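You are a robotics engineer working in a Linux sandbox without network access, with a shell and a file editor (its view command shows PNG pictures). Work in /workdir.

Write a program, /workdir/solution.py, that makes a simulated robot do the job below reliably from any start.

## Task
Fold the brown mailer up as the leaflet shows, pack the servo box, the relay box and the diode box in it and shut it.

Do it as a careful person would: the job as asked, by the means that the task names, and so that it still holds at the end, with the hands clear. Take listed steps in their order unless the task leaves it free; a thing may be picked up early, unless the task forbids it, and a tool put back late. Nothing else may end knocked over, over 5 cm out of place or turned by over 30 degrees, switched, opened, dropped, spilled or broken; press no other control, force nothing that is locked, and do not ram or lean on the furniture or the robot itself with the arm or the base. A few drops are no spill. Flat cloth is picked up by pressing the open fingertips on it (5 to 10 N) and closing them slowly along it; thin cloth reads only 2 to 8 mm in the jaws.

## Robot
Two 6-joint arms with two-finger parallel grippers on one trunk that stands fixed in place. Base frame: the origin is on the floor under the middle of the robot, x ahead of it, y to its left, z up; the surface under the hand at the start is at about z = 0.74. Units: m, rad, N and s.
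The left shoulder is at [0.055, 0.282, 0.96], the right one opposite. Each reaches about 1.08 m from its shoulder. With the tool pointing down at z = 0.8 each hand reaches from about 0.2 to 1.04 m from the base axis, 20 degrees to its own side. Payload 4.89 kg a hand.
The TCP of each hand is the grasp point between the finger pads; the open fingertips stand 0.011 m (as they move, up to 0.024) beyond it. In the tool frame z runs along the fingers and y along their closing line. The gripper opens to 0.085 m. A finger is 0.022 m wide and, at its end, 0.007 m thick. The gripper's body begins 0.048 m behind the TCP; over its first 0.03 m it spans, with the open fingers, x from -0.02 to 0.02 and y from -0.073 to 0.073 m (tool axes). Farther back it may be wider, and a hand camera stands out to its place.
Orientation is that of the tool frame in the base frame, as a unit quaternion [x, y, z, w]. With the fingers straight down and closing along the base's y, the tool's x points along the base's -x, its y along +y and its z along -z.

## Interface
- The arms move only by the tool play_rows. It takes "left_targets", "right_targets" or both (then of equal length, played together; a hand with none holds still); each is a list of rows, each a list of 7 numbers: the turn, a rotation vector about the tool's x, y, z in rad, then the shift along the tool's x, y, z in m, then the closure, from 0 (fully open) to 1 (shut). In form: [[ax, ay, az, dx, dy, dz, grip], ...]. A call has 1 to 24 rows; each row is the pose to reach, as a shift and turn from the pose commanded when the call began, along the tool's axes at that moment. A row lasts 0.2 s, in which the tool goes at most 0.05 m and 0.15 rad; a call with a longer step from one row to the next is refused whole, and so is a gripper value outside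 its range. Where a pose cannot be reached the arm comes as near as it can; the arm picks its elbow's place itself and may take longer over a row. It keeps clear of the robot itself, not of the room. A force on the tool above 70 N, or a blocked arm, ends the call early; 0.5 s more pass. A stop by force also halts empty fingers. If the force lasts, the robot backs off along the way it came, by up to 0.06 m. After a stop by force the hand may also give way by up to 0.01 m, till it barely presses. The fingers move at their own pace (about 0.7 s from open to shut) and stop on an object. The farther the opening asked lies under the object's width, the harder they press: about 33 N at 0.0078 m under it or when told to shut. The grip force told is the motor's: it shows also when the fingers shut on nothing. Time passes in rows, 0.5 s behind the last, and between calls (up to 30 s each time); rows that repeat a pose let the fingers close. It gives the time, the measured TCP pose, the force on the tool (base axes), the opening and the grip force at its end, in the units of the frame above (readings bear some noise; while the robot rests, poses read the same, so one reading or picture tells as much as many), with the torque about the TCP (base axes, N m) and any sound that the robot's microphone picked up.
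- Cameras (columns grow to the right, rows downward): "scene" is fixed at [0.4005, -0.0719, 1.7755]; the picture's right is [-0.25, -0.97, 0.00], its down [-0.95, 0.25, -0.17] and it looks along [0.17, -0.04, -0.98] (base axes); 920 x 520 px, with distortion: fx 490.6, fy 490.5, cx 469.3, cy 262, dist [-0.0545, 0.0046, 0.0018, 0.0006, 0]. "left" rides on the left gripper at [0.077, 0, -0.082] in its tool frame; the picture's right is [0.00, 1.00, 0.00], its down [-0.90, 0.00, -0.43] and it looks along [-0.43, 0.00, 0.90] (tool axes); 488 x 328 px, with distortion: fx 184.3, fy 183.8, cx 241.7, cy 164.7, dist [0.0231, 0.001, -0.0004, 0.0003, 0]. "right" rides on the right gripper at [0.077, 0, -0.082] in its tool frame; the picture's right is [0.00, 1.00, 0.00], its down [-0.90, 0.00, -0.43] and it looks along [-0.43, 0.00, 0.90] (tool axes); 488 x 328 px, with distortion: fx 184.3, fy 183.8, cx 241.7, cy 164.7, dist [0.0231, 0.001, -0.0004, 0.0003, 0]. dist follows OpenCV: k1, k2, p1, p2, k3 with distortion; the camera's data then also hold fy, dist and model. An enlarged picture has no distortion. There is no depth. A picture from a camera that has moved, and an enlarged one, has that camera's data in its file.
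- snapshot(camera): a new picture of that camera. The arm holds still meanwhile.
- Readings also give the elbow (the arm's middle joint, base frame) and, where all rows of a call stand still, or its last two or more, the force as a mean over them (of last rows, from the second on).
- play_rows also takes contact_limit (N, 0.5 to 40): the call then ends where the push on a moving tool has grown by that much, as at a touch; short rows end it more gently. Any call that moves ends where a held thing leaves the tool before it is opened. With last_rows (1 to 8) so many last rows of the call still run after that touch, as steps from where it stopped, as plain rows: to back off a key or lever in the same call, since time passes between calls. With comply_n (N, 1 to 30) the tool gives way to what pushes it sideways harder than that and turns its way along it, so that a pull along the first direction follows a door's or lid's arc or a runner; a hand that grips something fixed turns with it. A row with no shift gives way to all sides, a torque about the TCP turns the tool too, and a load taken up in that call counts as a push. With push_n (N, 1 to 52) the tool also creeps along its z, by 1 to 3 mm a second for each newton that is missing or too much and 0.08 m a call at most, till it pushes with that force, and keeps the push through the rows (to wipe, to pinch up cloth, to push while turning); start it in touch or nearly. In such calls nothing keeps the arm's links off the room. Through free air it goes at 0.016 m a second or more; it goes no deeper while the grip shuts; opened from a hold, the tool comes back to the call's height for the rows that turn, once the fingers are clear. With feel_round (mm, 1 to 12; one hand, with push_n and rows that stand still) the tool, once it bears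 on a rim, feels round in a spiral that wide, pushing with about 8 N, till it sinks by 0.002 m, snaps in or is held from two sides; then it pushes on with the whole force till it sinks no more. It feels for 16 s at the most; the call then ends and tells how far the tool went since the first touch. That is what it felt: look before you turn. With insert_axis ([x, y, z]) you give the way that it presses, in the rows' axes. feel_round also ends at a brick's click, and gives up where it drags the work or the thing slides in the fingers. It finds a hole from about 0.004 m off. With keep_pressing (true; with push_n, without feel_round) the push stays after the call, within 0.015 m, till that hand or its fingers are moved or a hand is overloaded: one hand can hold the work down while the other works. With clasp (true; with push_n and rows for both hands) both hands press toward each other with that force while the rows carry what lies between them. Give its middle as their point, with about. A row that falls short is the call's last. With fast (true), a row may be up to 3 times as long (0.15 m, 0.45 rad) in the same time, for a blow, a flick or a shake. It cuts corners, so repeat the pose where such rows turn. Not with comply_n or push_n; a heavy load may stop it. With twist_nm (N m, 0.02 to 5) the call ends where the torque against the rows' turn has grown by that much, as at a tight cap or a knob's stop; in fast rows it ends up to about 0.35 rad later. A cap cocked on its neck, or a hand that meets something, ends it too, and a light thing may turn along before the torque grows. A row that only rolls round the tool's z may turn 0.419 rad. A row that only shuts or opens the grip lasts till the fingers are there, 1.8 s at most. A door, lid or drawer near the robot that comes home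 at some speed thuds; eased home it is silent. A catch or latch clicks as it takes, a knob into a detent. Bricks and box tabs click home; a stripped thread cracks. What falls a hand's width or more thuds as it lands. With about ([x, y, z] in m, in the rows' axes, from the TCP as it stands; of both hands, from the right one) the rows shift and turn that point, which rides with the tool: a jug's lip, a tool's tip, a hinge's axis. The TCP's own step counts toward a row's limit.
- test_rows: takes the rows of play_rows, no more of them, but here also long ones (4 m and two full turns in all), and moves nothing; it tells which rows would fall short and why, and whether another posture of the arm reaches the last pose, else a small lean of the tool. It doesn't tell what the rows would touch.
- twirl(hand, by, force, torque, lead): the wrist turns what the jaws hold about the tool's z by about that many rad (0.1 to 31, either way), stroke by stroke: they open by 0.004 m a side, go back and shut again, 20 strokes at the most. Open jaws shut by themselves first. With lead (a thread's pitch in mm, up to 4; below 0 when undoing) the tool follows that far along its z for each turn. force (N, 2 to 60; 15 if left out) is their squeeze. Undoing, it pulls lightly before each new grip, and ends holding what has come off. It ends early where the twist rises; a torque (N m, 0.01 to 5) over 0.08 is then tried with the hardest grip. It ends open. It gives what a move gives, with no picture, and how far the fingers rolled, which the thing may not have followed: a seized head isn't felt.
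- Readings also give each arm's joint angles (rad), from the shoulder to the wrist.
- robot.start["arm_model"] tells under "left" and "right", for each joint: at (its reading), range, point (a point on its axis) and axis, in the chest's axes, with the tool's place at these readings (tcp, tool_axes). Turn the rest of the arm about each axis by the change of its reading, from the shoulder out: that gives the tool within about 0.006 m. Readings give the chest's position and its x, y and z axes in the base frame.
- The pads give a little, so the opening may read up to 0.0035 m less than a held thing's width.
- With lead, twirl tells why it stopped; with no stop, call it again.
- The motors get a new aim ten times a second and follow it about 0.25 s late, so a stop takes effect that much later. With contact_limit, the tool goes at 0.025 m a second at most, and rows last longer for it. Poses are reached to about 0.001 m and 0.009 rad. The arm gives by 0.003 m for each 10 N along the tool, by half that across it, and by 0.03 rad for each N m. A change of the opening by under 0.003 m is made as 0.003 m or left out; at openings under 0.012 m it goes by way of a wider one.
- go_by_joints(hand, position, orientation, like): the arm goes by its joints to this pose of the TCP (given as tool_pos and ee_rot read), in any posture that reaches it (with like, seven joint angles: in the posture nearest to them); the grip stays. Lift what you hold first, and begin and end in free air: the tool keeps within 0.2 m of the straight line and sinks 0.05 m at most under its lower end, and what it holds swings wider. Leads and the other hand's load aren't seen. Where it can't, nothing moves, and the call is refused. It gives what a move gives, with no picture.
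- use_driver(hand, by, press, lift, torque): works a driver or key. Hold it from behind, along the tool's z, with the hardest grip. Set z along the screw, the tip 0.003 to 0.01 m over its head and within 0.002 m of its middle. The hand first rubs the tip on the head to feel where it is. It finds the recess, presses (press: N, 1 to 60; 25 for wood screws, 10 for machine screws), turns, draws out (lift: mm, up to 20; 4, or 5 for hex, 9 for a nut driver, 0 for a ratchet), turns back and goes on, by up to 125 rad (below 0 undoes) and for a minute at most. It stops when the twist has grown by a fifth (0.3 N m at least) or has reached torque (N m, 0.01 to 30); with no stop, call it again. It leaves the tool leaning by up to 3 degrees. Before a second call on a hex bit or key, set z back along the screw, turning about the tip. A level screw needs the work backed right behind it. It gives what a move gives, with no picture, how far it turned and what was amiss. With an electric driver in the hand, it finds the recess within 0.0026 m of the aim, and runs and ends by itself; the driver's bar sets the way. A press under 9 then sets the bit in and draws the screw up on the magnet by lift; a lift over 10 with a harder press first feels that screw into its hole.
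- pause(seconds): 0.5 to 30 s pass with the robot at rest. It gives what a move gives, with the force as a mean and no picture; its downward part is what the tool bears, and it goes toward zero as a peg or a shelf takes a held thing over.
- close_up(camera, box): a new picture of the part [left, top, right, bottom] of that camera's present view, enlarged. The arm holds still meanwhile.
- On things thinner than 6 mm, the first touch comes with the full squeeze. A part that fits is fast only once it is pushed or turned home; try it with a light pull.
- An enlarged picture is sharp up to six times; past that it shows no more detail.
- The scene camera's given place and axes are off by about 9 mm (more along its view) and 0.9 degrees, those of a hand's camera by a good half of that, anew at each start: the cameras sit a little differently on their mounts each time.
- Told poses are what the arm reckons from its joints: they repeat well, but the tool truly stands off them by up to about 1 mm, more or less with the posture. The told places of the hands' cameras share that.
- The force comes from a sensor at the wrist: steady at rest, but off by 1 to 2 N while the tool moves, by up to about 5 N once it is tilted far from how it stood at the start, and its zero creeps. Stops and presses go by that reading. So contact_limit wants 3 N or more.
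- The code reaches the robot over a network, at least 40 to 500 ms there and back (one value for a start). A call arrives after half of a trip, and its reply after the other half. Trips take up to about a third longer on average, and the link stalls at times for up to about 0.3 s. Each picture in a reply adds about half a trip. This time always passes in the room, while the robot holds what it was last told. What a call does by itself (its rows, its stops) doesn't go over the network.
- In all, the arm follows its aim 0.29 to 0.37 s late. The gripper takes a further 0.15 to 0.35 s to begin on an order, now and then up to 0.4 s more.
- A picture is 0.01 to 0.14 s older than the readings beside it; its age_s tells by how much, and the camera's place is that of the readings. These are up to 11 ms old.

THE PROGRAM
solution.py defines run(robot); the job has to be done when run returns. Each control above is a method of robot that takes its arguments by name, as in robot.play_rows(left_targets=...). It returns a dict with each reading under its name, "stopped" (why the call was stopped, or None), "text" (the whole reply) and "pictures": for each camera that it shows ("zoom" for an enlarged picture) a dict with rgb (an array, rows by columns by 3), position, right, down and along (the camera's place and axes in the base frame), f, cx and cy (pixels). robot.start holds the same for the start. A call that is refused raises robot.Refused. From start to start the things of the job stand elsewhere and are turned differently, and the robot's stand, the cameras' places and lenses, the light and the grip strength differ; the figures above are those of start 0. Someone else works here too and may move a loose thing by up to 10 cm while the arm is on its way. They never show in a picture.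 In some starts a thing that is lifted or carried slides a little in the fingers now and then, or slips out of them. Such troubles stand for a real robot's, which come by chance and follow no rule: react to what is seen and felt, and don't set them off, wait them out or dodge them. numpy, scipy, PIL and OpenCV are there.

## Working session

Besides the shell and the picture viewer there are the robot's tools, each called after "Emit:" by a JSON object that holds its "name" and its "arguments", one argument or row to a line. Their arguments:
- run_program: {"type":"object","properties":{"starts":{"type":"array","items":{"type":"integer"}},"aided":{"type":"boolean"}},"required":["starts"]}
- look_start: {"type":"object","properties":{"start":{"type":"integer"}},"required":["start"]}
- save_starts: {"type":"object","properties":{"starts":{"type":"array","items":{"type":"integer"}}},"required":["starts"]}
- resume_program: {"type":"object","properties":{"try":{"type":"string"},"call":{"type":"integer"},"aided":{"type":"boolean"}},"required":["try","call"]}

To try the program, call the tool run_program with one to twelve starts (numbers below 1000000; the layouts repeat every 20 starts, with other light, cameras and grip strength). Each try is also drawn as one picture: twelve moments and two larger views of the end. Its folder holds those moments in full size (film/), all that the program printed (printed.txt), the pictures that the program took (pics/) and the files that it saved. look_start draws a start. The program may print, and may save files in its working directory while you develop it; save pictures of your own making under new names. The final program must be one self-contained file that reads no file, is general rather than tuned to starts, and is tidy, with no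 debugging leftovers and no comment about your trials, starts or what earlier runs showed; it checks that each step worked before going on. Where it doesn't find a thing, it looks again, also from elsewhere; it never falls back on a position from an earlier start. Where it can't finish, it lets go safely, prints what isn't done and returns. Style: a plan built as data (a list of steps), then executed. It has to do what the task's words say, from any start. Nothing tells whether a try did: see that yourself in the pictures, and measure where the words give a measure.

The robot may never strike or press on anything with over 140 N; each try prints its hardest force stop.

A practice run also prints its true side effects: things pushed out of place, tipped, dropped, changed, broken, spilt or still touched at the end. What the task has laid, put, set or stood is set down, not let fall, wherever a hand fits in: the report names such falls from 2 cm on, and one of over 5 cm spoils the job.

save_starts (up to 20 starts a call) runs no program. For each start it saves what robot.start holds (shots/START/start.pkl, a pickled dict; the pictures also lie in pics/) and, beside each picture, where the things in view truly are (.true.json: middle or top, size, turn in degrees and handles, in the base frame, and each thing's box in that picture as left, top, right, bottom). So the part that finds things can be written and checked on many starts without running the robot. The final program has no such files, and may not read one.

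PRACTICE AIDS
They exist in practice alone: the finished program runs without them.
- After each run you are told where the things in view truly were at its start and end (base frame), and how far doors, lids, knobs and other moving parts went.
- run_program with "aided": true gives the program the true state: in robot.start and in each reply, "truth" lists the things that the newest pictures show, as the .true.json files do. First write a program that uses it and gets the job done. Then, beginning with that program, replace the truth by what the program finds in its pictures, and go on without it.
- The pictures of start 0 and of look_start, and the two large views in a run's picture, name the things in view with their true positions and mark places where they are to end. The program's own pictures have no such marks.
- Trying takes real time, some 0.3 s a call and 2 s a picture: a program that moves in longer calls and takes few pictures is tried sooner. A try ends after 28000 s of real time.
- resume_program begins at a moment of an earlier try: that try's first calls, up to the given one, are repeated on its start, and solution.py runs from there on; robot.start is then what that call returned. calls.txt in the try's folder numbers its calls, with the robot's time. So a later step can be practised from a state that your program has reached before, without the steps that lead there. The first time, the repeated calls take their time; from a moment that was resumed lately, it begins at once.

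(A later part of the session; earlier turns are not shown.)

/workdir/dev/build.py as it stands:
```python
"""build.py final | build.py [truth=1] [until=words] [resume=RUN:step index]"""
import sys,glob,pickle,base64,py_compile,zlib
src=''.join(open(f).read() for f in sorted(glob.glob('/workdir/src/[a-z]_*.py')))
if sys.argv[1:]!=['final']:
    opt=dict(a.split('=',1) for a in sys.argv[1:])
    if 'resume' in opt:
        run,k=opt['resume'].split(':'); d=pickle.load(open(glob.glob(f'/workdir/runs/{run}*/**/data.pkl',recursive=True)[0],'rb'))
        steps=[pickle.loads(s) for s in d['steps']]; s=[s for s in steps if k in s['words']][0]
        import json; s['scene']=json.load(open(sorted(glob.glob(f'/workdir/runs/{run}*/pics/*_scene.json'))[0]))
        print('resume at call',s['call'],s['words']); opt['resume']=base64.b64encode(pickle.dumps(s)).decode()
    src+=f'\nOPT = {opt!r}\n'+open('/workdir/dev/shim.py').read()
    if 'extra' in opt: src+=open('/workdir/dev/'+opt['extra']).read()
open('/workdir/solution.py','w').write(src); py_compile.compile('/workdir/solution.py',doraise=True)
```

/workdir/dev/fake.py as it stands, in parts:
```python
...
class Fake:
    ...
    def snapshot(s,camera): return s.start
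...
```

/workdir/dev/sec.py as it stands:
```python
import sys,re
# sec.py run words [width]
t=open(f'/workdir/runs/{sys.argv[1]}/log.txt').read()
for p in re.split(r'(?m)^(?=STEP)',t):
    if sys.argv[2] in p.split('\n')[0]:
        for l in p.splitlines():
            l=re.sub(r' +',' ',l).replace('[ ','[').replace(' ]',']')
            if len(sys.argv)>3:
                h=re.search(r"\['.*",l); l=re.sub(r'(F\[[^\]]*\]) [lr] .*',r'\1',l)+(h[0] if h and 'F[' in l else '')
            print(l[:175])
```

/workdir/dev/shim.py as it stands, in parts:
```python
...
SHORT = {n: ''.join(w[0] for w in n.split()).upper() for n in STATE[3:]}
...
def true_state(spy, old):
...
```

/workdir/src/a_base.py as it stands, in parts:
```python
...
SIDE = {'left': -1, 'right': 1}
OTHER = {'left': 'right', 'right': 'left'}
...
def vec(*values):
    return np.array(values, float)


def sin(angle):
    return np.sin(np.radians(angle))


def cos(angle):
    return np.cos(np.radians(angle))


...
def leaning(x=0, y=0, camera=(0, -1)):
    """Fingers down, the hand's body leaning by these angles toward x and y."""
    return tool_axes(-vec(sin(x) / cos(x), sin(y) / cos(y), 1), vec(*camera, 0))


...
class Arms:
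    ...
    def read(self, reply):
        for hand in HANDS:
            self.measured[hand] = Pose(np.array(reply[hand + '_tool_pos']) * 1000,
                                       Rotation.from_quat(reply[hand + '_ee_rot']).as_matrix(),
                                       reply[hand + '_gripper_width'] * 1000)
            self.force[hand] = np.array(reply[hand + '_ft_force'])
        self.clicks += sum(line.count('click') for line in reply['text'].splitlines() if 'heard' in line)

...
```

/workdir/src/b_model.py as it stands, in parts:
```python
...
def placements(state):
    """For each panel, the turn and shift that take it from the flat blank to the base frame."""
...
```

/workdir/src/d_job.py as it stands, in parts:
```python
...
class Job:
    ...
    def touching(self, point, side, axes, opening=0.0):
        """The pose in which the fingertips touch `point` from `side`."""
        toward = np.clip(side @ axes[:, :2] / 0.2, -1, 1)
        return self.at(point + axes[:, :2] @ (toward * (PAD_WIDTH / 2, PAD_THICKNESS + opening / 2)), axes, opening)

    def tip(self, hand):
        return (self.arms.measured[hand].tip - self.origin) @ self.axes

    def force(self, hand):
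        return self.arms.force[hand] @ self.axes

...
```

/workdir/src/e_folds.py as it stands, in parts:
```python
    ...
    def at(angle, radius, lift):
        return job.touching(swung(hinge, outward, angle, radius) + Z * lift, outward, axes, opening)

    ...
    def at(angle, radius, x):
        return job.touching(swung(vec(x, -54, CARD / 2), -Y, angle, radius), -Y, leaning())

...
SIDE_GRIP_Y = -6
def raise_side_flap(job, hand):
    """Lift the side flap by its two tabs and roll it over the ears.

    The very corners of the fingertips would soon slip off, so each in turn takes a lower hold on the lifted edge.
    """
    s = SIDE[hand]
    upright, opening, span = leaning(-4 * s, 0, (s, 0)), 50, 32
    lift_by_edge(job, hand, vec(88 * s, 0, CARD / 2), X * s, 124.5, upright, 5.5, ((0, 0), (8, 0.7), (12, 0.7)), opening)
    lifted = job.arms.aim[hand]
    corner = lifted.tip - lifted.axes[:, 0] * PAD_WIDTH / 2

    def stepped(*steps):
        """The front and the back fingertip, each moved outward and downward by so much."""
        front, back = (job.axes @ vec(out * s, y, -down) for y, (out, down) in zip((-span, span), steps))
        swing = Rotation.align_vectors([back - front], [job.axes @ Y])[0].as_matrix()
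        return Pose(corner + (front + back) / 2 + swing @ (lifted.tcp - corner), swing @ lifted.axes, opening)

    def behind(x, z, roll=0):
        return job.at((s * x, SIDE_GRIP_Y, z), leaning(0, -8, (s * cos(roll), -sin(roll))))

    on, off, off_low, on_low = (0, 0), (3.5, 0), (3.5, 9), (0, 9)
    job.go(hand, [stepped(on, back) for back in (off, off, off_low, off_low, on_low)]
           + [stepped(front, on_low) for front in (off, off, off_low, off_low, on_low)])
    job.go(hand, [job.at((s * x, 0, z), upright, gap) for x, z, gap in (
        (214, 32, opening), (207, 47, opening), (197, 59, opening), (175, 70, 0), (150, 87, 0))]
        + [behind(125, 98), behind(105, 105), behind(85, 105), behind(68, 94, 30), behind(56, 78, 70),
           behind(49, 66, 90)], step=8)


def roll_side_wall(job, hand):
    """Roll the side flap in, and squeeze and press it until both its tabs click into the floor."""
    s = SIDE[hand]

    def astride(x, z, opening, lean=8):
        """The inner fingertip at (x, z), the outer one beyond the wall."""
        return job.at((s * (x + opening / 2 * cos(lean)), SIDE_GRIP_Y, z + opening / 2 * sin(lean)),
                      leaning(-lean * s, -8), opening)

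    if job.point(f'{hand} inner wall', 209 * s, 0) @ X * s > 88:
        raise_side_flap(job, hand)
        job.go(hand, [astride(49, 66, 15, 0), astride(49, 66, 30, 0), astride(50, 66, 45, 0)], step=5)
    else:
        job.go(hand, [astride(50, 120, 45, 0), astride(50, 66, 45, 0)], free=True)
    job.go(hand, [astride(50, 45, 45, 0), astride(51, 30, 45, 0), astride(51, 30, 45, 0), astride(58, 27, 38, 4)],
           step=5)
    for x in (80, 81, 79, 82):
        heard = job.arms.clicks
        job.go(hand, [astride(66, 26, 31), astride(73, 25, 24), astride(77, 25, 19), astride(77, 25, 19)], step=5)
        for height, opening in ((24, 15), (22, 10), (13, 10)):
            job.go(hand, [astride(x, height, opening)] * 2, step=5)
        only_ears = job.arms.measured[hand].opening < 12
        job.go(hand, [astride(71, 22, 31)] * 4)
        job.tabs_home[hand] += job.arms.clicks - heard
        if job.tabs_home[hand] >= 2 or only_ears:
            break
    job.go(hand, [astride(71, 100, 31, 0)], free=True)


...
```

```bash
cd /workdir && cat runs/051_start22/printed.txt; python3 dev/sec.py 051_start22 "roll the left side wall" s; for s in 21 22 23 26 27 30; do echo == $s; cat runs/047_start$s/printed.txt | cut -c1-200; done
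```

```text
12 LOW=4 LWT=8 LIW=8 edge [-205.6   25.3] tip [-219.2   25.5] F [-4.6 -0.3]
B LOW=2 LWT=9 LIW=9 edge [-205.5   24.1] tip [-219.4   20.7] F [-6.   0.7]
A LOW=3 LWT=9 LIW=9 edge [-205.2   24.7] tip [-219.3   17.1] F [-5.5  1.3]
20 LOW=8 LWT=12 LIW=11 edge [-200.1   40.1] tip [-214.5   32.8] F [-3.2  0.3]
35 LOW=21 LWT=14 LIW=13 edge [-185.   68.] tip [-199.3   61.5] F [-2.3  0.9]
50 LOW=22 LWT=34 LIW=15 edge [-163.7   82.2] tip [-175.4   81.3] F [-0.5 -0.9]
65 LOW=38 LWT=35 LIW=15 edge [-137.9   99.7] tip [-150.4   98.6] F [-0.5  0.2]
b LOW=50 LWT=40 LIW=13 edge [-112.1  107.5] tip [-124.8  104. ] F [-0.3 -0.1]
b LOW=62 LWT=39 LIW=12 edge [-91.4 111.3] tip [-105.3  107.9] F [-0.3  0.2]
b LOW=74 LWT=38 LIW=12 edge [-69.1 110.2] tip [-85.  105.4] F [0. 1.]
 t 445
(458.0,1.8,-90.0) FW=92 BW=90 LFE=88 LBE=-28 RFE=90 RBE=88
STEP 19 call 202 t 401 roll the left side wall in
 TRY 1
 203 404 l* [-232.1 -0.8 5.5] w50.0 F[1.1 0.2 -0.5]
 204 405 l* [-231.6 0.2 0.6] w50.4 F[-0.1 0.4 3.7]
 205 407 l* [-223.2 0.5 0.9] w50.0 F[-8.7 -0.5 0.8]
 206 411 l* [-219.2 0. 25.5] w50.0 F[-4.6 0. -0.3]
 210 414 l* [-219.4 0.1 20.7] w50.0 F[-6. -0.1 0.7]
 214 418 l* [-219.3 0.6 17.1] w50.0 F[-5.5 0.3 1.3]
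 218 421 l* [-214.5 0.6 32.8] w50.0 F[-3.2 -0.4 0.3]
 222 425 l* [-199.3 0.6 61.5] w50.0 F[-2.3 0.3 0.9]
 226 429 l* [-175.4 0. 81.3] w0.0 F[-0.5 -0.6 -0.9]
 230 433 l* [-150.4 0.6 98.6] w0.0 F[-0.5 0.9 0.2]
 234 437 l* [-125.7 -5.4 104.4] w0.0 F[-1.2 2. 0.4]
 STOP 234 stopped in row 4 (left hand): the held thing left the tool; 
 235 438 l* [-124.8 -5.5 104.] w0.0 F[-0.3 1.7 -0.1]
 239 441 l* [-105.3 -6.3 107.9] w0.0 F[-0.3 0.9 0.2]
 243 445 l* [-85. -5.8 105.4] w0.0 F[0. 1.3 1.]
END 246 444.8
== 21
Trouble in "set the relay box aside": the relay box keeps moving
Trouble in "set the relay box aside": the relay box keeps moving
Trouble in "set the relay box aside": the relay box keeps moving
ALL DONE
set the relay box aside x4; roll the right side wall in x2 t 908
(468.0,-4.8,-90.5) FW=90 BW=91 LID=91 TF=88 LFE=90 LBE=90 LOW=90 LWT=84 LIW=96 LLW=93 RFE=90 RBE=86 ROW=90 RWT=80 RIW=99 RLW=92
== 22
ALL DONE
roll the left side wall in x2; roll the right side wall in x2 t 980
(467.0,-1.0,-88.0) FW=90 BW=91 LID=90 TF=90 LFE=90 LBE=90 LOW=89 LWT=82 LIW=98 LLW=94 RFE=91 RBE=88 ROW=90 RWT=80 RIW=99 RLW=95
== 23
ALL DONE
 t 666
(468.0,-2.5,-89.4) FW=90 BW=91 LID=91 TF=88 LFE=90 LBE=90 LOW=89 LWT=82 LIW=97 LLW=92 RFE=90 RBE=90 ROW=90 RWT=80 RIW=99 RLW=91
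== 26
ALL DONE
set the servo box aside x2; roll the right side wall in x3 t 824
(472.2,52.8,-90.5) FW=90 BW=91 LID=91 TF=89 LFE=90 LBE=90 LOW=90 LWT=82 LIW=97 LLW=91 RFE=90 RBE=85 ROW=90 RWT=80 RIW=99 RLW=91
== 27
ALL DONE
roll the left side wall in x2; roll the right side wall in x2 t 826
(470.8,-15.0,-87.8) FW=90 BW=91 LID=91 TF=88 LFE=90 LBE=90 LOW=90 LWT=81 LIW=98 LLW=92 RFE=90 RBE=85 ROW=90 RWT=81 RIW=98 RLW=94
== 30
ALL DONE
roll the left side wall in x2; roll the right side wall in x2 t 848
(468.0,-3.8,-87.4) FW=89 BW=91 LID=90 TF=90 LFE=90 LBE=90 LOW=89 LWT=81 LIW=99 LLW=92 RFE=90 RBE=90 ROW=90 RWT=80 RIW=99 RLW=94
```

```bash
cd /workdir && cat dev/ed.py && python3 - <<'E'
import sys; sys.path.insert(0,'dev')
p='src/e_folds.py'; t=open(p).read()
a=t.index("    job.go(hand, [job.at((s * x, 0, z), upright, gap) for x, z, gap in (")
b=t.index("def roll_side_wall")
t=t[:a]+'''    job.go(hand, [under(205, 18.5, 15, opening), under(201, 20, 35, opening), under(186, 30, 35, opening),
                  under(172, 48, 35, 25), under(155, 68, 28), under(135, 84, 15)], step=6)
    job.go(hand, [behind(125, 94), behind(105, 100), behind(85, 102), behind(68, 94, 30), behind(56, 78, 70),
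                  behind(49, 66, 90)], step=8)


'''+t[b:]
t=t.replace('''    def behind(x, z, roll=0):
        return job.at((s * x, SIDE_GRIP_Y, z), leaning(0, -8, (s * cos(roll), -sin(roll))))

    on, off,''','''    def under(x, z, lean, gap=0):
        return job.touching(vec(s * x, 0, z), X * s, leaning(lean * s, 0, (s, 0)), gap)

    def behind(x, z, roll=0):
        return job.at((s * x, SIDE_GRIP_Y, z), leaning(0, -8, (s * cos(roll), -sin(roll))))

    on, off,''')
open(p,'w').write(t)
E
cat > dev/x2.py <<'E'

def peek(job, hand, tag):
    for c in (hand, 'scene', OTHER[hand]): job.robot.snapshot(camera=c)
    got = true_state(job.robot, job.state)
    if got:
        st, known, _ = got; axes, shift = placements(st)[hand + ' inner wall']; e = (axes @ vec(209.3 * SIDE[hand], 0, 1.4) + shift - job.origin) @ job.axes
        print(tag, *[f"{SHORT[n]}{'' if n in known else '?'}={st[n]:.0f}" for n in (hand + ' outer wall', hand + ' wall top', hand + ' inner wall')], 'edge', e[::2], 'tip', job.tip(hand)[::2], 'F', job.force(hand)[::2])
_rsf = raise_side_flap
def raise_side_flap(job, hand):
    go = job.go; n = [0]
    def slow(h, path, **k):
        if k.get('step') in (6, 8):
            for p in path: go(h, [p], **k); peek(job, h, n[0]); n[0] += 1
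        else: return go(h, path, **k)
    job.go = slow
    _rsf(job, hand)
    raise SystemExit
E
python3 dev/build.py x=1 "resume=047_start22:roll the left" extra=x2.py
```

```text
def sub(f,a,b):
    p='/workdir/'+f; s=open(p).read(); assert s.count(a)==1,(f,a,s.count(a)); open(p,'w').write(s.replace(a,b))
def between(f,a,b,new):
    """replace from a up to (not including) b; b=None: to the end"""
    p='/workdir/'+f; s=open(p).read(); assert s.count(a)==1,(f,a,s.count(a)); i=s.index(a); j=s.index(b,i+1) if b else len(s); open(p,'w').write(s[:i]+new+s[j:])
resume at call 202 roll the left side wall in
```

Emit:
{"name": "resume_program", "arguments": {
  "try": "047_start22",
  "call": 202,
  "aided": true
}}

```text
start 22: the program ran to its end; ended at 460 s after 54 calls; force stops 0; side effects: mailer right roll is still touched; mailer right inner is still touched; mailer left inner is still touched; picture: runs/053_start22/film.png
truly, at the start (base frame, m): brown mailer middle [0.519, -0.056, 0.741], turned -68.0 degrees; servo box middle [0.644, 0.207, 0.75], turned 37.0 degrees; brown mailer inside top [0.523, -0.054, 0.743], turned -68.0 degrees; relay box middle [0.381, -0.24, 0.75], turned -66.0 degrees; diode box middle [0.72, -0.198, 0.75], turned 166.0 degrees; brown mailer right inner wall middle [0.587, -0.224, 0.741], turned to 0.0 degrees (shut 90.0, open 0.0); brown mailer right wall top middle [0.575, -0.195, 0.741], turned to 0.0 degrees (shut 90.0, open 0.0); brown mailer right outer wall middle [0.563, -0.165, 0.741], turned to -0.0 degrees (shut 90.0, open 0.0); brown mailer left back ear middle [0.554, 0.075, 0.741], turned to 0.0 degrees (shut 90.0, open 0.0); brown mailer left inner wall middle [0.451, 0.113, 0.741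], turned to 0.0 degrees (shut 90.0, open 0.0); brown mailer left wall top middle [0.463, 0.083, 0.741], turned to 0.0 degrees (shut 90.0, open 0.0); brown mailer right back ear middle [0.635, -0.126, 0.741], turned to 0.0 degrees (shut 90.0, open 0.0); brown mailer left lid wing middle [0.635, 0.097, 0.741], turned to 0.0 degrees (shut 90.0, open 0.0); brown mailer left outer wall middle [0.475, 0.053, 0.741], turned to -0.0 degrees (shut 90.0, open 0.0); brown mailer right front ear middle [0.484, -0.187, 0.741], turned to -0.0 degrees (shut 90.0, open 0.0); brown mailer right lid wing middle [0.709, -0.085, 0.741], turned to 0.0 degrees (shut 90.0, open 0.0)
truly, at the end (base frame, m): brown mailer middle [0.456, 0.001, 0.741], turned -89.0 degrees; servo box middle [0.385, -0.608, 0.75], turned 90.0 degrees; brown mailer inside top [0.46, 0.001, 0.743], turned -89.0 degrees; relay box middle [0.403, -0.384, 0.75], turned -90.0 degrees; brown mailer right wall top middle [0.458, -0.148, 0.741], turned to -0.8 degrees (shut 90.0, open 0.0); brown mailer left inner wall middle [0.455, 0.055, 0.803], turned to 18.6 degrees (shut 90.0, open 0.0); brown mailer right inner wall middle [0.459, -0.18, 0.741], turned to 0.9 degrees (shut 90.0, open 0.0); brown mailer right outer wall middle [0.458, -0.116, 0.741], turned to -0.0 degrees (shut 90.0, open 0.0); brown mailer left wall top middle [0.455, 0.086, 0.801], turned to 69.0 degrees (shut 90.0, open 0.0); brown mailer left outer wall middle [0.455, 0.09, 0.771], turned to 90.1 degrees (shut 90.0, open 0.0); brown mailer right front ear middle [0.428, -0.084, 0.768], turned to 89.8 degrees (shut 90.0, open 0.0); brown mailer right back ear middle [0.488, -0.084, 0.77], turned to 87.8 degrees (shut 90.0, open 0.0); brown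 mailer left front ear middle [0.426, 0.086, 0.768], turned to 89.6 degrees (shut 90.0, open 0.0); brown mailer left back ear middle [0.486, 0.087, 0.77], turned to 89.6 degrees (shut 90.0, open 0.0); brown mailer lid middle [0.511, 0.002, 0.852], turned to 1.0 degrees (shut 90.0, open 0.0); brown mailer left lid wing middle [0.509, 0.1, 0.853], turned to 0.5 degrees (shut 90.0, open 0.0)
truly, parts that move: brown mailer right inner wall turns from 90 (shut) to 0 (open) degrees: 0 at the start, 0 to 1.3 on the way, 0.9 at the end; brown mailer right wall top turns from 90 (shut) to 0 (open) degrees: 0 at the start, -1.1 to 0.6 on the way, -0.8 at the end; brown mailer right outer wall turns from 90 (shut) to 0 (open) degrees: -0 at the start, -0 to 6.2 on the way, -0 at the end; brown mailer left back ear turns from 90 (shut) to 0 (open) degrees: 0 at the start, 0 to 90.1 on the way, 89.6 at the end; brown mailer left inner wall turns from 90 (shut) to 0 (open) degrees: 0 at the start, 0 to 18.6 on the way, 18.6 at the end; brown mailer left wall top turns from 90 (shut) to 0 (open) degrees: 0 at the start, -0.4 to 69 on the way, 69 at the end; brown mailer right back ear turns from 90 (shut) to 0 (open) degrees: 0 at the start, 0 to 87.9 on the way, 87.8 at the end; brown mailer left lid wing turns from 90 (shut) to 0 (open) degrees: 0 at the start, 0 to 0.6 on the way, 0.5 at the end
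0 LOW=5 LWT=8 LIW=7 edge [-205.    27.2] tip [-216.5   15.7] F [-2.7 -0.1]
1 LOW=6 LWT=5 LIW=5 edge [-206.1   25.2] tip [-210.    13.3] F [0.6 0. ]
2 LOW=9 LWT=7 LIW=6 edge [-203.7   33.8] tip [-195.6   23.2] F [0.2 0.1]
3 LOW=13 LWT=10 LIW=9 edge [-198.5   45.9] tip [-181.7   41.8] F [-0.3 -0.2]
4 LOW=26 LWT=12 LIW=11 edge [-182.5   72.7] tip [-165.2   63.1] F [-0.1 -0.7]
5 LOW=46 LWT=10 LIW=9 edge [-154.3  100.7] tip [-146.    81.4] F [-0.5 -0.4]
6 LOW=66 LWT=9 LIW=8 edge [-120.9  116.7] tip [-125.4   94.5] F [-0.2 -0.3]
7 LOW=80 LWT=3 LIW=2 edge [-102.5  121.7] tip [-105.7  100.2] F [-0.6 -0.1]
8 LOW=90 LWT=8 LIW=5 edge [-73.1 121.1] tip [-85.9 102.6] F [-1.7  0.6]
9 LOW=90 LWT=39 LIW=10 edge [-39.7 100.9] tip [-67.3  93.7] F [-1.7  0.8]
10 LOW=90 LWT=55 LIW=11 edge [-30.2  85.9] tip [-54.6  78. ] F [-0.8  0.9]
11 LOW=90 LWT=69 LIW=19 edge [-25.2  64.6] tip [-48.3  66.4] F [-0.4  2.4]
 t 458
(458.0,1.8,-90.0) FW=92 BW=90 LFE=88 LBE=-28 RFE=90 RBE=88
```

```bash
cd /workdir && python3 dev/build.py x=1 "resume=047_start22:roll the left" "until=crease the tuck flap"; grep -h -E "LOOK|TRY" runs/052_start33/log.txt | tail -12 | cut -c1-150; grep -h -E "LOOK|TRY" runs/052_start28/log.txt | tail -12 | cut -c1-150
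```

```text
resume at call 202 roll the left side wall in
  LOOK 233 look (457.0,-30.8,-90.0) FW=92 BW=90 LFE=87 LBE?=-32 LWT=43 RFE=86 RBE=86  | err -1.4,0.2,0.1 RFE-5
 TRY 2
  LOOK 254 look (456.3,-30.7,-89.7) FW=91 BW=90 LFE=87 LBE?=-32 LWT=43 RFE=86 RBE=86  | err -1.4,-0.1,0.1 RFE-4
 TRY 3
  LOOK 275 look (456.0,-30.7,-89.6) FW=91 BW=90 LFE=87 LBE?=-32 LWT=43 RFE=86 RBE=86  | err -1.3,-0.1,0.1 RFE-4
 TRY 4
  LOOK 296 look (456.0,-30.7,-89.6) FW=90 BW=90 LFE=87 LBE?=-32 LWT=43 RFE=86 RBE=86  | err -1.3,0.0,0.1 RFE-4
 TRY 5
  LOOK 303 look (455.9,-30.7,-89.5) FW=90 BW=90 LFE=87 LBE?=-32 LWT=43 RFE=86 RBE=86  | err -1.7,-0.1,0.1 RFE-4
  LOOK 324 look (455.9,-30.7,-89.5) FW=90 BW=90 LFE=87 LBE?=-32 LWT=42 RFE=86 RBE=86  | err -1.3,-0.3,0.1 RFE-4
 TRY 6
  LOOK 346 look (456.1,-30.9,-89.4) FW=90 BW=90 LFE=87 LBE?=-32 LWT=42 RFE=86 RBE=86  | err -1.2,-0.2,-0.0 RFE-4
 TRY 1
  LOOK 225 look (459.0,11.1,-90.0) FW=90 BW=90 LFE=88 LBE?=-32 RFE=86 RBE=86  | err -1.7,-0.5,0.1 LOW+5 LWT+10
 TRY 2
  LOOK 245 look (459.0,10.8,-90.0) FW=90 BW=90 LFE=88 LBE?=-32 RFE=86 RBE=86  | err -1.7,-0.4,0.2 LOW+5 LWT+11
 TRY 3
  LOOK 265 look (459.0,10.8,-90.0) FW=90 BW=90 LFE=88 LBE?=-32 RFE=86 RBE=86  | err -1.4,-0.2,0.1 LWT-45 LIW+77
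 TRY 4
  LOOK 286 look (459.0,10.8,-90.0) FW=90 BW=90 LFE=88 LBE?=-32 RFE=86 RBE=86  | err -1.5,-0.2,0.1 LOW+6 LWT-46 LIW+75
 TRY 5
  LOOK 307 look (459.0,10.6,-90.0) FW=90 BW=90 LFE=88 LBE?=-32 RFE=86 RBE=86  | err -1.4,-0.2,0.2 LOW+6 LWT-46 LIW+75
 TRY 6
  LOOK 328 look (458.9,10.4,-89.9) FW=89 BW=90 LFE=88 LBE?=-32 RFE=86 RBE=86  | err -1.1,-0.3,0.1 LOW+7 LWT-46 LIW+74
```

Emit:
{"name": "resume_program", "arguments": {
  "try": "047_start22",
  "call": 202,
  "aided": true
}}

```text
start 22: the program ran to its end; ended at 514 s after 50 calls; force stops 0; side effects: mailer left side is still touched; mailer left roll is still touched; picture: runs/054_start22/film.png
truly, at the start (base frame, m): brown mailer middle [0.519, -0.056, 0.741], turned -68.0 degrees; servo box middle [0.644, 0.207, 0.75], turned 37.0 degrees; brown mailer inside top [0.523, -0.054, 0.743], turned -68.0 degrees; relay box middle [0.381, -0.24, 0.75], turned -66.0 degrees; diode box middle [0.72, -0.198, 0.75], turned 166.0 degrees; brown mailer right inner wall middle [0.587, -0.224, 0.741], turned to 0.0 degrees (shut 90.0, open 0.0); brown mailer right wall top middle [0.575, -0.195, 0.741], turned to 0.0 degrees (shut 90.0, open 0.0); brown mailer right outer wall middle [0.563, -0.165, 0.741], turned to -0.0 degrees (shut 90.0, open 0.0); brown mailer left back ear middle [0.554, 0.075, 0.741], turned to 0.0 degrees (shut 90.0, open 0.0); brown mailer left inner wall middle [0.451, 0.113, 0.741], turned to 0.0 degrees (shut 90.0, open 0.0); brown mailer left wall top middle [0.463, 0.083, 0.741], turned to 0.0 degrees (shut 90.0, open 0.0); brown mailer right back ear middle [0.635, -0.126, 0.741], turned to 0.0 degrees (shut 90.0, open 0.0); brown mailer left lid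 wing middle [0.635, 0.097, 0.741], turned to 0.0 degrees (shut 90.0, open 0.0); brown mailer left outer wall middle [0.475, 0.053, 0.741], turned to -0.0 degrees (shut 90.0, open 0.0); brown mailer right front ear middle [0.484, -0.187, 0.741], turned to -0.0 degrees (shut 90.0, open 0.0); brown mailer right lid wing middle [0.709, -0.085, 0.741], turned to 0.0 degrees (shut 90.0, open 0.0)
truly, at the end (base frame, m): brown mailer middle [0.458, 0.001, 0.741], turned -89.0 degrees; servo box middle [0.385, -0.608, 0.75], turned 90.0 degrees; brown mailer inside top [0.462, 0.001, 0.743], turned -89.0 degrees; relay box middle [0.403, -0.384, 0.75], turned -90.0 degrees; diode box middle [0.401, -0.496, 0.75], turned 90.0 degrees; brown mailer left wall top middle [0.457, 0.086, 0.8], turned to 81.5 degrees (shut 90.0, open 0.0); brown mailer left outer wall middle [0.457, 0.09, 0.771], turned to 90.4 degrees (shut 90.0, open 0.0); brown mailer left inner wall middle [0.457, 0.082, 0.772], turned to 97.7 degrees (shut 90.0, open 0.0); brown mailer left lid wing middle [0.511, 0.1, 0.853], turned to 0.5 degrees (shut 90.0, open 0.0); brown mailer front wall middle [0.405, 0.001, 0.77], turned to 90.8 degrees (shut 90.0, open 0.0); brown mailer lid middle [0.513, 0.002, 0.852], turned to 0.9 degrees (shut 90.0, open 0.0); brown mailer back wall middle [0.513, 0.002, 0.771], turned to 89.2 degrees (shut 90.0, open 0.0); brown mailer right lid wing middle [0.514, -0.096, 0.853], turned to 0.1 degrees (shut 90.0, open 0.0); brown mailer right wall top middle [0.459, -0.084, 0.8], turned to 80.8 degrees (shut 90.0, open 0.0); brown mailer tuck flap middle [0.512, 0.002, 0.93], turned to 1.2 degrees (shut 90.0, open 0.0); brown mailer right front ear middle [0.429, -0.084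, 0.769], turned to 89.5 degrees (shut 90.0, open 0.0)
truly, parts that move: brown mailer right inner wall turns from 90 (shut) to 0 (open) degrees: 0 at the start, 0 to 100.8 on the way, 98.4 at the end; brown mailer right wall top turns from 90 (shut) to 0 (open) degrees: 0 at the start, -1.1 to 98.4 on the way, 80.8 at the end; brown mailer right outer wall turns from 90 (shut) to 0 (open) degrees: -0 at the start, -0.1 to 90.4 on the way, 89.6 at the end; brown mailer left back ear turns from 90 (shut) to 0 (open) degrees: 0 at the start, 0 to 91 on the way, 90 at the end; brown mailer left inner wall turns from 90 (shut) to 0 (open) degrees: 0 at the start, 0 to 109 on the way, 97.7 at the end; brown mailer left wall top turns from 90 (shut) to 0 (open) degrees: 0 at the start, -0.4 to 99.3 on the way, 81.5 at the end; brown mailer right back ear turns from 90 (shut) to 0 (open) degrees: 0 at the start, 0 to 90 on the way, 89.5 at the end; brown mailer left lid wing turns from 90 (shut) to 0 (open) degrees: 0 at the start, 0 to 0.6 on the way, 0.5 at the end
 t 512
(458.0,1.5,-89.4) FW=91 BW=89 LFE=90 LBE=90 LOW=90 LWT=82 LIW=98 RFE=90 RBE=88 ROW=90 RWT=81
```

```bash
cd /workdir && python3 dev/build.py x=1 "resume=052_start33:roll the left" "until=roll the right side wall in"; grep -E "LOOK|STEP|TRY|STOP" runs/052_start35/log.txt | tail -22 | cut -c1-170; cat runs/052_start35/printed.txt
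```

```text
resume at call 214 roll the left side wall in
STEP 9 call 98 t 122 raise the front wall
 TRY 1
  LOOK 104 look (449.1,-0.0,-89.9)   | err -0.1,-0.9,-0.1
  LOOK 115 look (453.1,-0.4,-89.4) FW=56  | err 0.1,-1.1,-0.2
STEP 10 call 115 t 145 break the back crease
 TRY 1
  LOOK 122 look (452.1,-0.2,-89.4) FW=56  | err -0.1,-1.1,-0.1
  LOOK 131 look (453.1,-0.4,-89.9) FW=89 BW=18 tilt 1 | err 0.2,-1.5,-0.1
  LOOK 139 look (453.3,-0.8,-89.8) FW=56 BW=17  | err 0.1,-1.1,-0.3
STEP 11 call 139 t 181 raise the back wall
 TRY 1
  LOOK 147 look (453.0,-0.2,-90.0) FW=56 BW=62  | err 0.1,-1.5,-0.2
STEP 12 call 147 t 201 set the back wall upright
 TRY 1
  LOOK 160 look (453.0,-0.3,-90.0) FW=56 BW=88 LBE=-26  | err -0.1,-1.4,-0.2 BW+36 LBE+23
 TRY 2
  LOOK 170 look (453.3,-0.2,-89.8) FW=56 BW=90 LBE=-26  | err -0.2,-1.3,-0.2 BW+35 LBE+23
 TRY 3
  LOOK 180 look (453.3,-0.2,-89.8) FW=56 BW=91 LBE=-27  | err -0.1,-1.3,-0.2 BW+34 LBE+24
 TRY 4
  LOOK 190 look (453.7,-0.2,-89.7) FW=56 BW=91 LBE=-27  | err -0.3,-1.3,-0.2 BW+33 LBE+24
   STOP 192 stopped in row 3 (left hand): the held thing left the tool; 
FAILED 12 set the back wall upright call 190
set the servo box aside x2; set the back wall upright x4 t 300
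(453.7,-0.2,-89.7) FW=56 BW=91 LBE=-27
```

Emit:
{"name": "resume_program", "arguments": {
  "try": "052_start33",
  "call": 233,
  "aided": true
}}

```text
start 33: the program ran to its end; ended at 734 s after 150 calls; force stops 0; side effects: none; picture: runs/055_start33/film.png
truly, at the start (base frame, m): brown mailer middle [0.629, -0.019, 0.741], turned 64.0 degrees; servo box middle [0.608, 0.172, 0.75], turned -138.0 degrees; brown mailer inside top [0.625, -0.018, 0.743], turned 64.0 degrees; relay box middle [0.642, -0.252, 0.75], turned 63.0 degrees; diode box middle [0.747, -0.285, 0.75], turned 119.0 degrees; brown mailer right lid wing middle [0.524, 0.141, 0.741], turned to 0.0 degrees (shut 90.0, open 0.0); brown mailer right back ear middle [0.603, 0.114, 0.741], turned to 0.0 degrees (shut 90.0, open 0.0); brown mailer right inner wall middle [0.709, 0.144, 0.741], turned to 0.0 degrees (shut 90.0, open 0.0); brown mailer right wall top middle [0.695, 0.115, 0.741], turned to 0.0 degrees (shut 90.0, open 0.0); brown mailer lid middle [0.481, 0.053, 0.741], turned to -0.0 degrees (shut 90.0, open 0.0); brown mailer right outer wall middle [0.68, 0.086, 0.741], turned to -0.0 degrees (shut 90.0, open 0.0); brown mailer tuck flap middle [0.411, 0.087, 0.741], turned to -0.0 degrees (shut 90.0, open 0.0); brown mailer back wall middle [0.554, 0.017, 0.741], turned to -0.0 degrees (shut 90.0, open 0.0); brown mailer left front ear middle [0.654, -0.153, 0.741], turned to -0.0 degrees (shut 90.0, open 0.0); brown mailer right front ear middle [0.75, 0.042, 0.741], turned to -0.0 degrees (shut 90.0, open 0.0); brown mailer left inner wall middle [0.548, -0.182, 0.741], turned to 0.0 degrees (shut 90.0, open 0.0)
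truly, at the end (base frame, m): brown mailer middle [0.455, -0.032, 0.742], turned -89.0 degrees; servo box middle [0.498, -0.576, 0.75], turned -89.0 degrees; brown mailer inside top [0.459, -0.032, 0.743], turned -89.0 degrees; relay box middle [0.472, -0.408, 0.75], turned 91.0 degrees; diode box middle [0.416, -0.503, 0.75], turned 90.0 degrees; brown mailer right lid wing middle [0.509, -0.129, 0.853], turned to 0.1 degrees (shut 90.0, open 0.0); brown mailer right front ear middle [0.426, -0.119, 0.769], turned to 85.8 degrees (shut 90.0, open 0.0); brown mailer right back ear middle [0.487, -0.118, 0.769], turned to 85.8 degrees (shut 90.0, open 0.0); brown mailer right wall top middle [0.458, -0.182, 0.742], turned to -0.7 degrees (shut 90.0, open 0.0); brown mailer right outer wall middle [0.457, -0.149, 0.742], turned to -0.0 degrees (shut 90.0, open 0.0); brown mailer right inner wall middle [0.458, -0.213, 0.742], turned to 0.8 degrees (shut 90.0, open 0.0); brown mailer left lid wing middle [0.506, 0.067, 0.853], turned to 0.4 degrees (shut 90.0, open 0.0); brown mailer lid middle [0.508, -0.031, 0.852], turned to 0.7 degrees (shut 90.0, open 0.0); brown mailer tuck flap middle [0.506, -0.031, 0.93], turned to 1.0 degrees (shut 90.0, open 0.0); brown mailer left inner wall middle [0.452, 0.136, 0.77], turned to 1.4 degrees (shut 90.0, open 0.0); brown mailer front wall middle [0.401, -0.033, 0.77], turned to 89.9 degrees (shut 90.0, open 0.0)
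truly, parts that move: brown mailer right lid wing turns from 90 (shut) to 0 (open) degrees: 0 at the start, 0 to 0.2 on the way, 0.1 at the end; brown mailer right back ear turns from 90 (shut) to 0 (open) degrees: 0 at the start, -61.9 to 162 on the way, 85.8 at the end; brown mailer right inner wall turns from 90 (shut) to 0 (open) degrees: 0 at the start, 0 to 1.2 on the way, 0.8 at the end; brown mailer right wall top turns from 90 (shut) to 0 (open) degrees: 0 at the start, -1 to 0.5 on the way, -0.7 at the end; brown mailer lid turns from 90 (shut) to 0 (open) degrees: -0 at the start, -0 to 14.1 on the way, 0.7 at the end; brown mailer right outer wall turns from 90 (shut) to 0 (open) degrees: -0 at the start, -0.7 to 4.9 on the way, -0 at the end; brown mailer tuck flap turns from 90 (shut) to 0 (open) degrees: -0 at the start, -0 to 2.9 on the way, 1 at the end; brown mailer back wall turns from 90 (shut) to 0 (open) degrees: -0 at the start, -0 to 159.3 on the way, 90.3 at the end
FAILED 19 roll the left side wall in call 360
roll the left side wall in x6 t 734
(455.2,-31.7,-89.0) FW=90 BW=90 LFE=87 LBE=-32 RFE=86 RBE=86
```

```bash
cd /workdir && cat src/c_eyes.py
```

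```text
# ---------------------------------------------------------------- pictures

CARD_COLOUR = (32, 10, 0.18)     # hue, its range, least saturation
BOX_COLOURS = {'servo box': (229, 12, 0.25), 'relay box': (-2, 15, 0.3), 'diode box': (49, 10, 0.3)}
BOX_SIZES = ((36, 62, 21), (21, 62, 36), (21, 36, 62))     # lying flat, on a side, on an end
CELL = 4.0
GRID = np.stack([*np.mgrid[80:1160:CELL, -800:660:CELL], np.full((270, 365), TABLE)], -1)
Box = namedtuple('Box', 'x y yaw size fit')
Camera = namedtuple('Camera', 'name cast mount')     # mount: its turn (rad) and shift from its told place


def colour_cast(rgb):
    """The tint of the grey table in a picture that shows much of it."""
    pixels = rgb[::4, ::4].reshape(-1, 3) + 1.0
    pixels = pixels[pixels.mean(1) > 0.7 * np.median(pixels)]
    tints, cast = pixels / pixels.mean(1, keepdims=True), np.ones(3)
    for width in (0.2, 0.1, 0.05):
        near = np.abs(tints - cast).max(1) < width
        if near.any():
            cast = np.median(tints[near], 0)
    return cast


class View:
    """One picture with its camera. `card` is 1 where it shows card, -1 where it shows table, else 0."""

    def __init__(self, camera, picture):
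        self.camera = camera
        self.place = np.array(picture['position']) * 1000
        self.axes = np.c_[picture['right'], picture['down'], picture['along']]
        self.focal = vec(picture['f'], picture.get('fy', picture['f']))
        self.centre = vec(picture['cx'], picture['cy'])
        self.distortion = picture.get('dist', np.zeros(5))
        rgb = np.minimum(picture['rgb'] / camera.cast, 255 / camera.cast.max()) + 1
        grey = rgb.mean(2)
        self.rgb = cv2.GaussianBlur(np.float32(rgb / np.median(grey[grey > 0.7 * np.median(grey)])), (0, 0), 0.7)
        self.hue, self.saturation, _ = cv2.split(cv2.cvtColor(self.rgb, cv2.COLOR_RGB2HSV))
        self.brightness = self.rgb.mean(2)
        self.card = np.float32(self.coloured(*CARD_COLOUR)) - ((self.saturation < 0.16) & (self.brightness > 0.35))

    @cached_property
    def edges(self):
        """For each pixel: the gradient's products xx, 2xy and yy, measured by their usual size, and if card is near."""
        dy, dx = np.gradient(np.log(self.brightness + 0.1))
        products = cv2.GaussianBlur(np.dstack([dx * dx, 2 * dx * dy, dy * dy]), (0, 0), 1)
        card = self.coloured(*CARD_COLOUR)
        grain = 3 * np.median(products[card][:, ::2].sum(1)) + 2.5e-5 if card.any() else 1
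        return np.dstack([products / grain, cv2.dilate(np.float32(card), np.ones((5, 5)))]).astype(np.float32)

    def coloured(self, hue, hue_range, saturation):
        return (abs(wrap(self.hue - hue)) < hue_range) & (self.saturation > saturation) & (self.brightness > 0.1)

    def covered(self, polygons):
        """The pixels that these base-frame polygons cover."""
        mask = np.zeros(self.hue.shape, np.uint8)
        for polygon in polygons:
            cv2.fillPoly(mask, [np.round(self.project(polygon) * 16).astype(np.int32)], 1, shift=4)
        return mask

    def on_plane(self, pixels, height):
        rays = np.insert((pixels - self.centre) / self.focal, 2, 1, axis=-1) @ self.axes.T
        return self.place + rays * (height - self.place[2]) / np.minimum(rays[..., 2:], -0.01)

    def project(self, points, mount=None):
        mount = self.camera.mount if mount is None else mount
        local = ((points - self.place) @ self.axes - mount[3:]) @ cv2.Rodrigues(mount[:3])[0]
        depth = np.maximum(local[..., 2], 0.25 * np.linalg.norm(local[..., :2], axis=-1) + 1)
        x, y = local[..., 0] / depth, local[..., 1] / depth
        k1, k2, p1, p2, k3 = self.distortion
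        r2 = np.minimum(x * x + y * y, 3)
        scale = 1 + r2 * (k1 + r2 * (k2 + r2 * k3))
        return np.stack([x * scale + 2 * p1 * x * y + p2 * (r2 + 2 * x * x),
                         y * scale + p1 * (r2 + 2 * y * y) + 2 * p2 * x * y], -1) * self.focal + self.centre


def sample(image, pixels):
    return cv2.remap(np.asarray(image, np.float32), pixels.astype(np.float32), None, cv2.INTER_LINEAR)


def climb(score, start, steps, halvings):
    """Pattern search for the highest score; returns the place and the score."""
    place, best = np.array(start, float), score(start)
    moves = np.diag(steps).astype(float)
    for _ in range(halvings + 1):
        better = True
        while better:
            better = False
            for move in (*moves, *-moves):
                value = score(place + move)
                if value > best:
                    place, best, better = place + move, value, True
        moves /= 2
    return place, best


# ---------------------------------------------------------------- finding the mailer

def agreement(views, state):
    """Card pixels less table pixels under the mailer's silhouette."""
    polygons = outlines(state)
    return sum(cv2.mean(view.card, mask)[0] * cv2.countNonZero(mask)
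               for view in views for mask in [view.covered(polygons)])


def footprint(state):
    """The cells of the table's grid that the mailer covers."""
    mask = np.zeros(GRID.shape[:2], np.uint8)
    for polygon in outlines(state):
        cv2.fillPoly(mask, [np.round((polygon - GRID[0, 0])[:, 1::-1] / CELL).astype(np.int32)], 1)
    return mask


def blank_stencil(yaw):
    """The flat blank's footprint, with the middle of its floor at the stencil's middle."""
    return footprint(flat_blank(*GRID[75, 75, :2], yaw))[:151, :151]


def search_blank(views):
    """Search the whole table for the flat blank; returns its state and how well it fits."""
    seen = np.array([sample(view.card, view.project(GRID)) for view in views])
    card = (seen.sum(0) / np.maximum(abs(seen).sum(0), 1)).astype(np.float32)
    best = None, -1
    for yaw in range(0, 360, 5):
        stencil = blank_stencil(yaw).astype(np.float32)
        rim = cv2.dilate(stencil, np.ones((11, 11))) - stencil
        match = cv2.filter2D(card, -1, stencil / stencil.sum() - rim / rim.sum(), borderType=cv2.BORDER_CONSTANT)
        cell = np.unravel_index(match.argmax(), match.shape)
        if match[cell] / 2 > best[1]:
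            best = flat_blank(*GRID[cell][:2], wrap(yaw)), match[cell] / 2
    return best


def normals(along):
    return along[:, ::-1] * (1, -1) / (np.linalg.norm(along, axis=1, keepdims=True) + 1e-9)


def match_edges(view, state, reach):
    """Find the silhouette near the model's: the points used, their outward normals and where the edge lies."""
    point, ahead, face = view.project(edge_points(state)).swapaxes(0, 1)
    normal = normals(ahead - point)

    def across(image, offsets):
        return sample(image, point[:, None] + normal[:, None] * np.reshape(offsets, (-1, 1)))

    before, after = across(view.covered(outlines(state)), (-3, 3)).T
    normal *= np.where(after > before, -1, 1)[:, None]
    thickness = abs(((face - point) * normal).sum(1))
    point = point + normal * thickness[:, None]
    offsets = np.arange(-reach - 3, reach + 4)
    step = ndimage.correlate1d(across(view.card, offsets), vec(1, 1, 1, 0, -1, -1, -1) / 3)[:, 3:-3]
    best = (step - 0.03 * abs(offsets[3:-3])).argmax(1)
    point = point + normal * (best - reach)[:, None]
    warmth = across(view.rgb[..., 0] - view.rgb[..., 2], np.arange(-3, 4))
    inside, outside = warmth[:, :1], warmth[:, -1:]
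    shift = np.clip((warmth - outside) / np.maximum(inside - outside, 0.02), 0, 1).sum(1) - 3.5
    used = (abs(before - after) > 0.9) & (step.max(1) > 1.4)
    return used, normal[used], (point + normal * (shift - thickness)[:, None])[used]


def fit_edges(views, state, spread, cameras=()):
    """Refine the entries of the state named in `spread`, and the mounts of `cameras`, on the silhouette.

    `spread` gives each entry's expected error. Returns the new state and how many edge points fit.
    """
    names = list(spread)
    mounts = {view.camera.name: view.camera.mount for view in views}
    start = np.concatenate([[state[name] for name in names], np.zeros(6 * len(cameras) + 1)])
    prior = np.concatenate([list(spread.values()), np.tile([0.015] * 3 + [8] * 3, len(cameras)), [0.5]])
    values = np.concatenate([start[:len(names)], *(mounts[camera] for camera in cameras), [0]])

    def unpack(values):
        moved = dict(zip(cameras, values[len(names):-1].reshape(-1, 6)))
        return {**state, **dict(zip(names, values))}, {**mounts, **moved}

    def residuals(values):
        trial, trial_mounts = unpack(values)
        points = edge_points(trial)[:, 0]
        return np.concatenate([((view.project(points[used], trial_mounts[view.camera.name]) - seen) * normal).sum(1)
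                               for view, (used, normal, seen) in zip(views, matches)]) + values[-1]

    for reach in (10, 10, 6, 4, 3):
        matches = [match_edges(view, unpack(values)[0], reach) for view in views]
        error = residuals(values)
        slope = np.array([residuals(values + move) - error for move in np.diag(prior) / 100]).T * 100
        move = np.zeros(len(values))
        for _ in range(4):
            weight = 0.3 / (1 + ((error + slope @ move) * 4 / reach) ** 2)
            move = -np.linalg.solve(slope.T * weight @ slope + np.eye(len(values)),
                                    slope.T @ (weight * error) + (values - start) / prior)
        values += move * prior
        for camera in cameras:
            mounts[camera][:] = unpack(values)[1][camera]
    return unpack(values)[0], int((abs(residuals(values)) < 1.5).sum())


def edge_support(view, state):
    """How well lines in the picture follow those cut edges and folded creases that its camera can see."""
    points = edge_points(state)
    point, ahead = view.project(points[:, :2]).swapaxes(0, 1)
    normal = normals(ahead - point)
    xx, xy, yy, near_card = sample(view.edges, point + normal * np.reshape((-4, 0, 4), (3, 1, 1))).transpose(2, 0, 1)
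    nx, ny = normal.T
    before, on, after = np.log1p(np.maximum(xx * nx * nx + xy * nx * ny + yy * ny * ny, 0))
    folded = np.minimum(np.abs([state[name] for name in STATE]) / 90, 0.5)[EDGE_CREASES]
    weight = np.where(EDGE_CREASES < 0, 1, folded) * np.minimum(np.linalg.norm(ahead - point, axis=1), 1.5)
    seen = near_card[1] * in_sight(view.place, state, points[:, 0])
    return np.clip(on - (before + after) / 2, -0.3, 1.5) @ (weight * seen) / 1.5


def track(views, state, expected):
    """The mailer's state in these views; it may have been moved, and the creases in `expected` folded."""
    def score(trial):
        surprise = sum(min(abs(trial[name] - angle), abs(trial[name] - state[name]) + 10)
                       for name, angle in expected.items())
        return sum(edge_support(view, trial) for view in views) + 0.04 * agreement(views, trial) - 0.25 * surprise

    def refined(trial, steps, halvings):
        def changed(values):
            return {**trial, **dict(zip(steps, values))}
        return changed(climb(lambda values: score(changed(values)), [trial[name] for name in steps],
                             list(steps.values()), halvings)[0])

    def settled(trial):
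        trial = refined(trial, {'x': 8, 'y': 8, 'yaw': 4}, 2)
        for name in filter(expected.__contains__, PANELS):
            trial = max([trial] + [{**trial, name: angle} for angle in range(-45, 125, 4)], key=score)
        return refined(trial, {**dict.fromkeys(expected, 3), 'x': 1, 'y': 1, 'yaw': 0.6}, 1)

    hoped, shifts = {**state, **expected}, range(-100, 101, 25)
    moved = max(({**hoped, 'x': state['x'] + x, 'y': state['y'] + y, 'yaw': state['yaw'] + yaw}
                 for x, y, yaw in product(shifts, shifts, range(-30, 31, 15))), key=partial(agreement, views[:1]))
    starts = [hoped] + [start for start in (state, moved) if start != hoped]
    best = max(map(settled, starts), key=score)
    return fit_edges(views, best, {**dict.fromkeys(STATE, 1), 'x': 3, 'y': 3})[0]


# ---------------------------------------------------------------- finding boxes and free table

def box_corners(x, y, yaw, size, base=TABLE):
    corners = np.array([(a, b, c) for a in (-0.5, 0.5) for b in (-0.5, 0.5) for c in (0, 1)]) * size
    return corners @ turn(Z, yaw).T + (x, y, base)


def patches(view, name):
    """The outlines of what has this box's colour; glare may pale a band of it, so wide gaps are bridged as well."""
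    hue, hue_range, saturation = BOX_COLOURS[name]
    glare = int(20 * view.focal[0] / (view.place[2] - TABLE)) | 1
    for least, gap in ((saturation, 3), (0.7 * saturation, glare)):
        mask = ndimage.binary_opening(view.coloured(hue, hue_range, least), np.ones((2, 2))).astype(np.uint8)
        mask = cv2.morphologyEx(mask, cv2.MORPH_CLOSE, np.ones((gap, gap)))
        yield from cv2.findContours(mask, cv2.RETR_EXTERNAL, cv2.CHAIN_APPROX_SIMPLE)[0]


def find_boxes(view, name, near, radius):
    """The things of this box's colour and shape within `radius` of `near`."""
    found = []
    for contour in patches(view, name):
        hull = cv2.convexHull(contour).astype(np.float32)
        place = view.on_plane(hull.mean((0, 1)), TABLE + 15)[:2]
        if cv2.contourArea(hull) < 80 or np.linalg.norm(place - near) > radius:
            continue
        fits = []
        for size in BOX_SIZES:
            def overlap(where):
                model = cv2.convexHull(view.project(box_corners(*where, size)).astype(np.float32))
                shared = cv2.intersectConvexConvex(model, hull)[0]
                return shared / (cv2.contourArea(model) + cv2.contourArea(hull) - shared)

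            start = max(((*place, yaw) for yaw in range(0, 180, 15)), key=overlap)
            where, fit = climb(overlap, start, (8, 8, 8), 4)
            fits.append(Box(*where, size, fit - 0.04 * BOX_SIZES.index(size)))
        found.append(max(fits, key=lambda box: box.fit))
    return [box for box in found if box.fit > 0.75]


def free_table(views, state, boxes):
    """The cells of the grid that are bare table, or hold only the mailer or one of the boxes."""
    own = ndimage.binary_dilation(footprint(state), iterations=5)
    for box in boxes:
        own |= np.hypot(GRID[..., 0] - box.x, GRID[..., 1] - box.y) < 60
    free = own.copy()
    for view in views:
        shade = np.log(cv2.GaussianBlur(view.brightness, (0, 0), 1.2) + 0.05)
        plain = (np.hypot(*np.gradient(shade)) < 0.025) & (view.saturation < 0.2) & (view.brightness > 0.4)
        plain = ndimage.binary_opening((sample(plain, view.project(GRID)) > 0.9) | own, np.ones((5, 5)))
        free |= ndimage.binary_propagation(footprint(state) > 0, mask=plain)
    return ndimage.binary_fill_holes(free)
```

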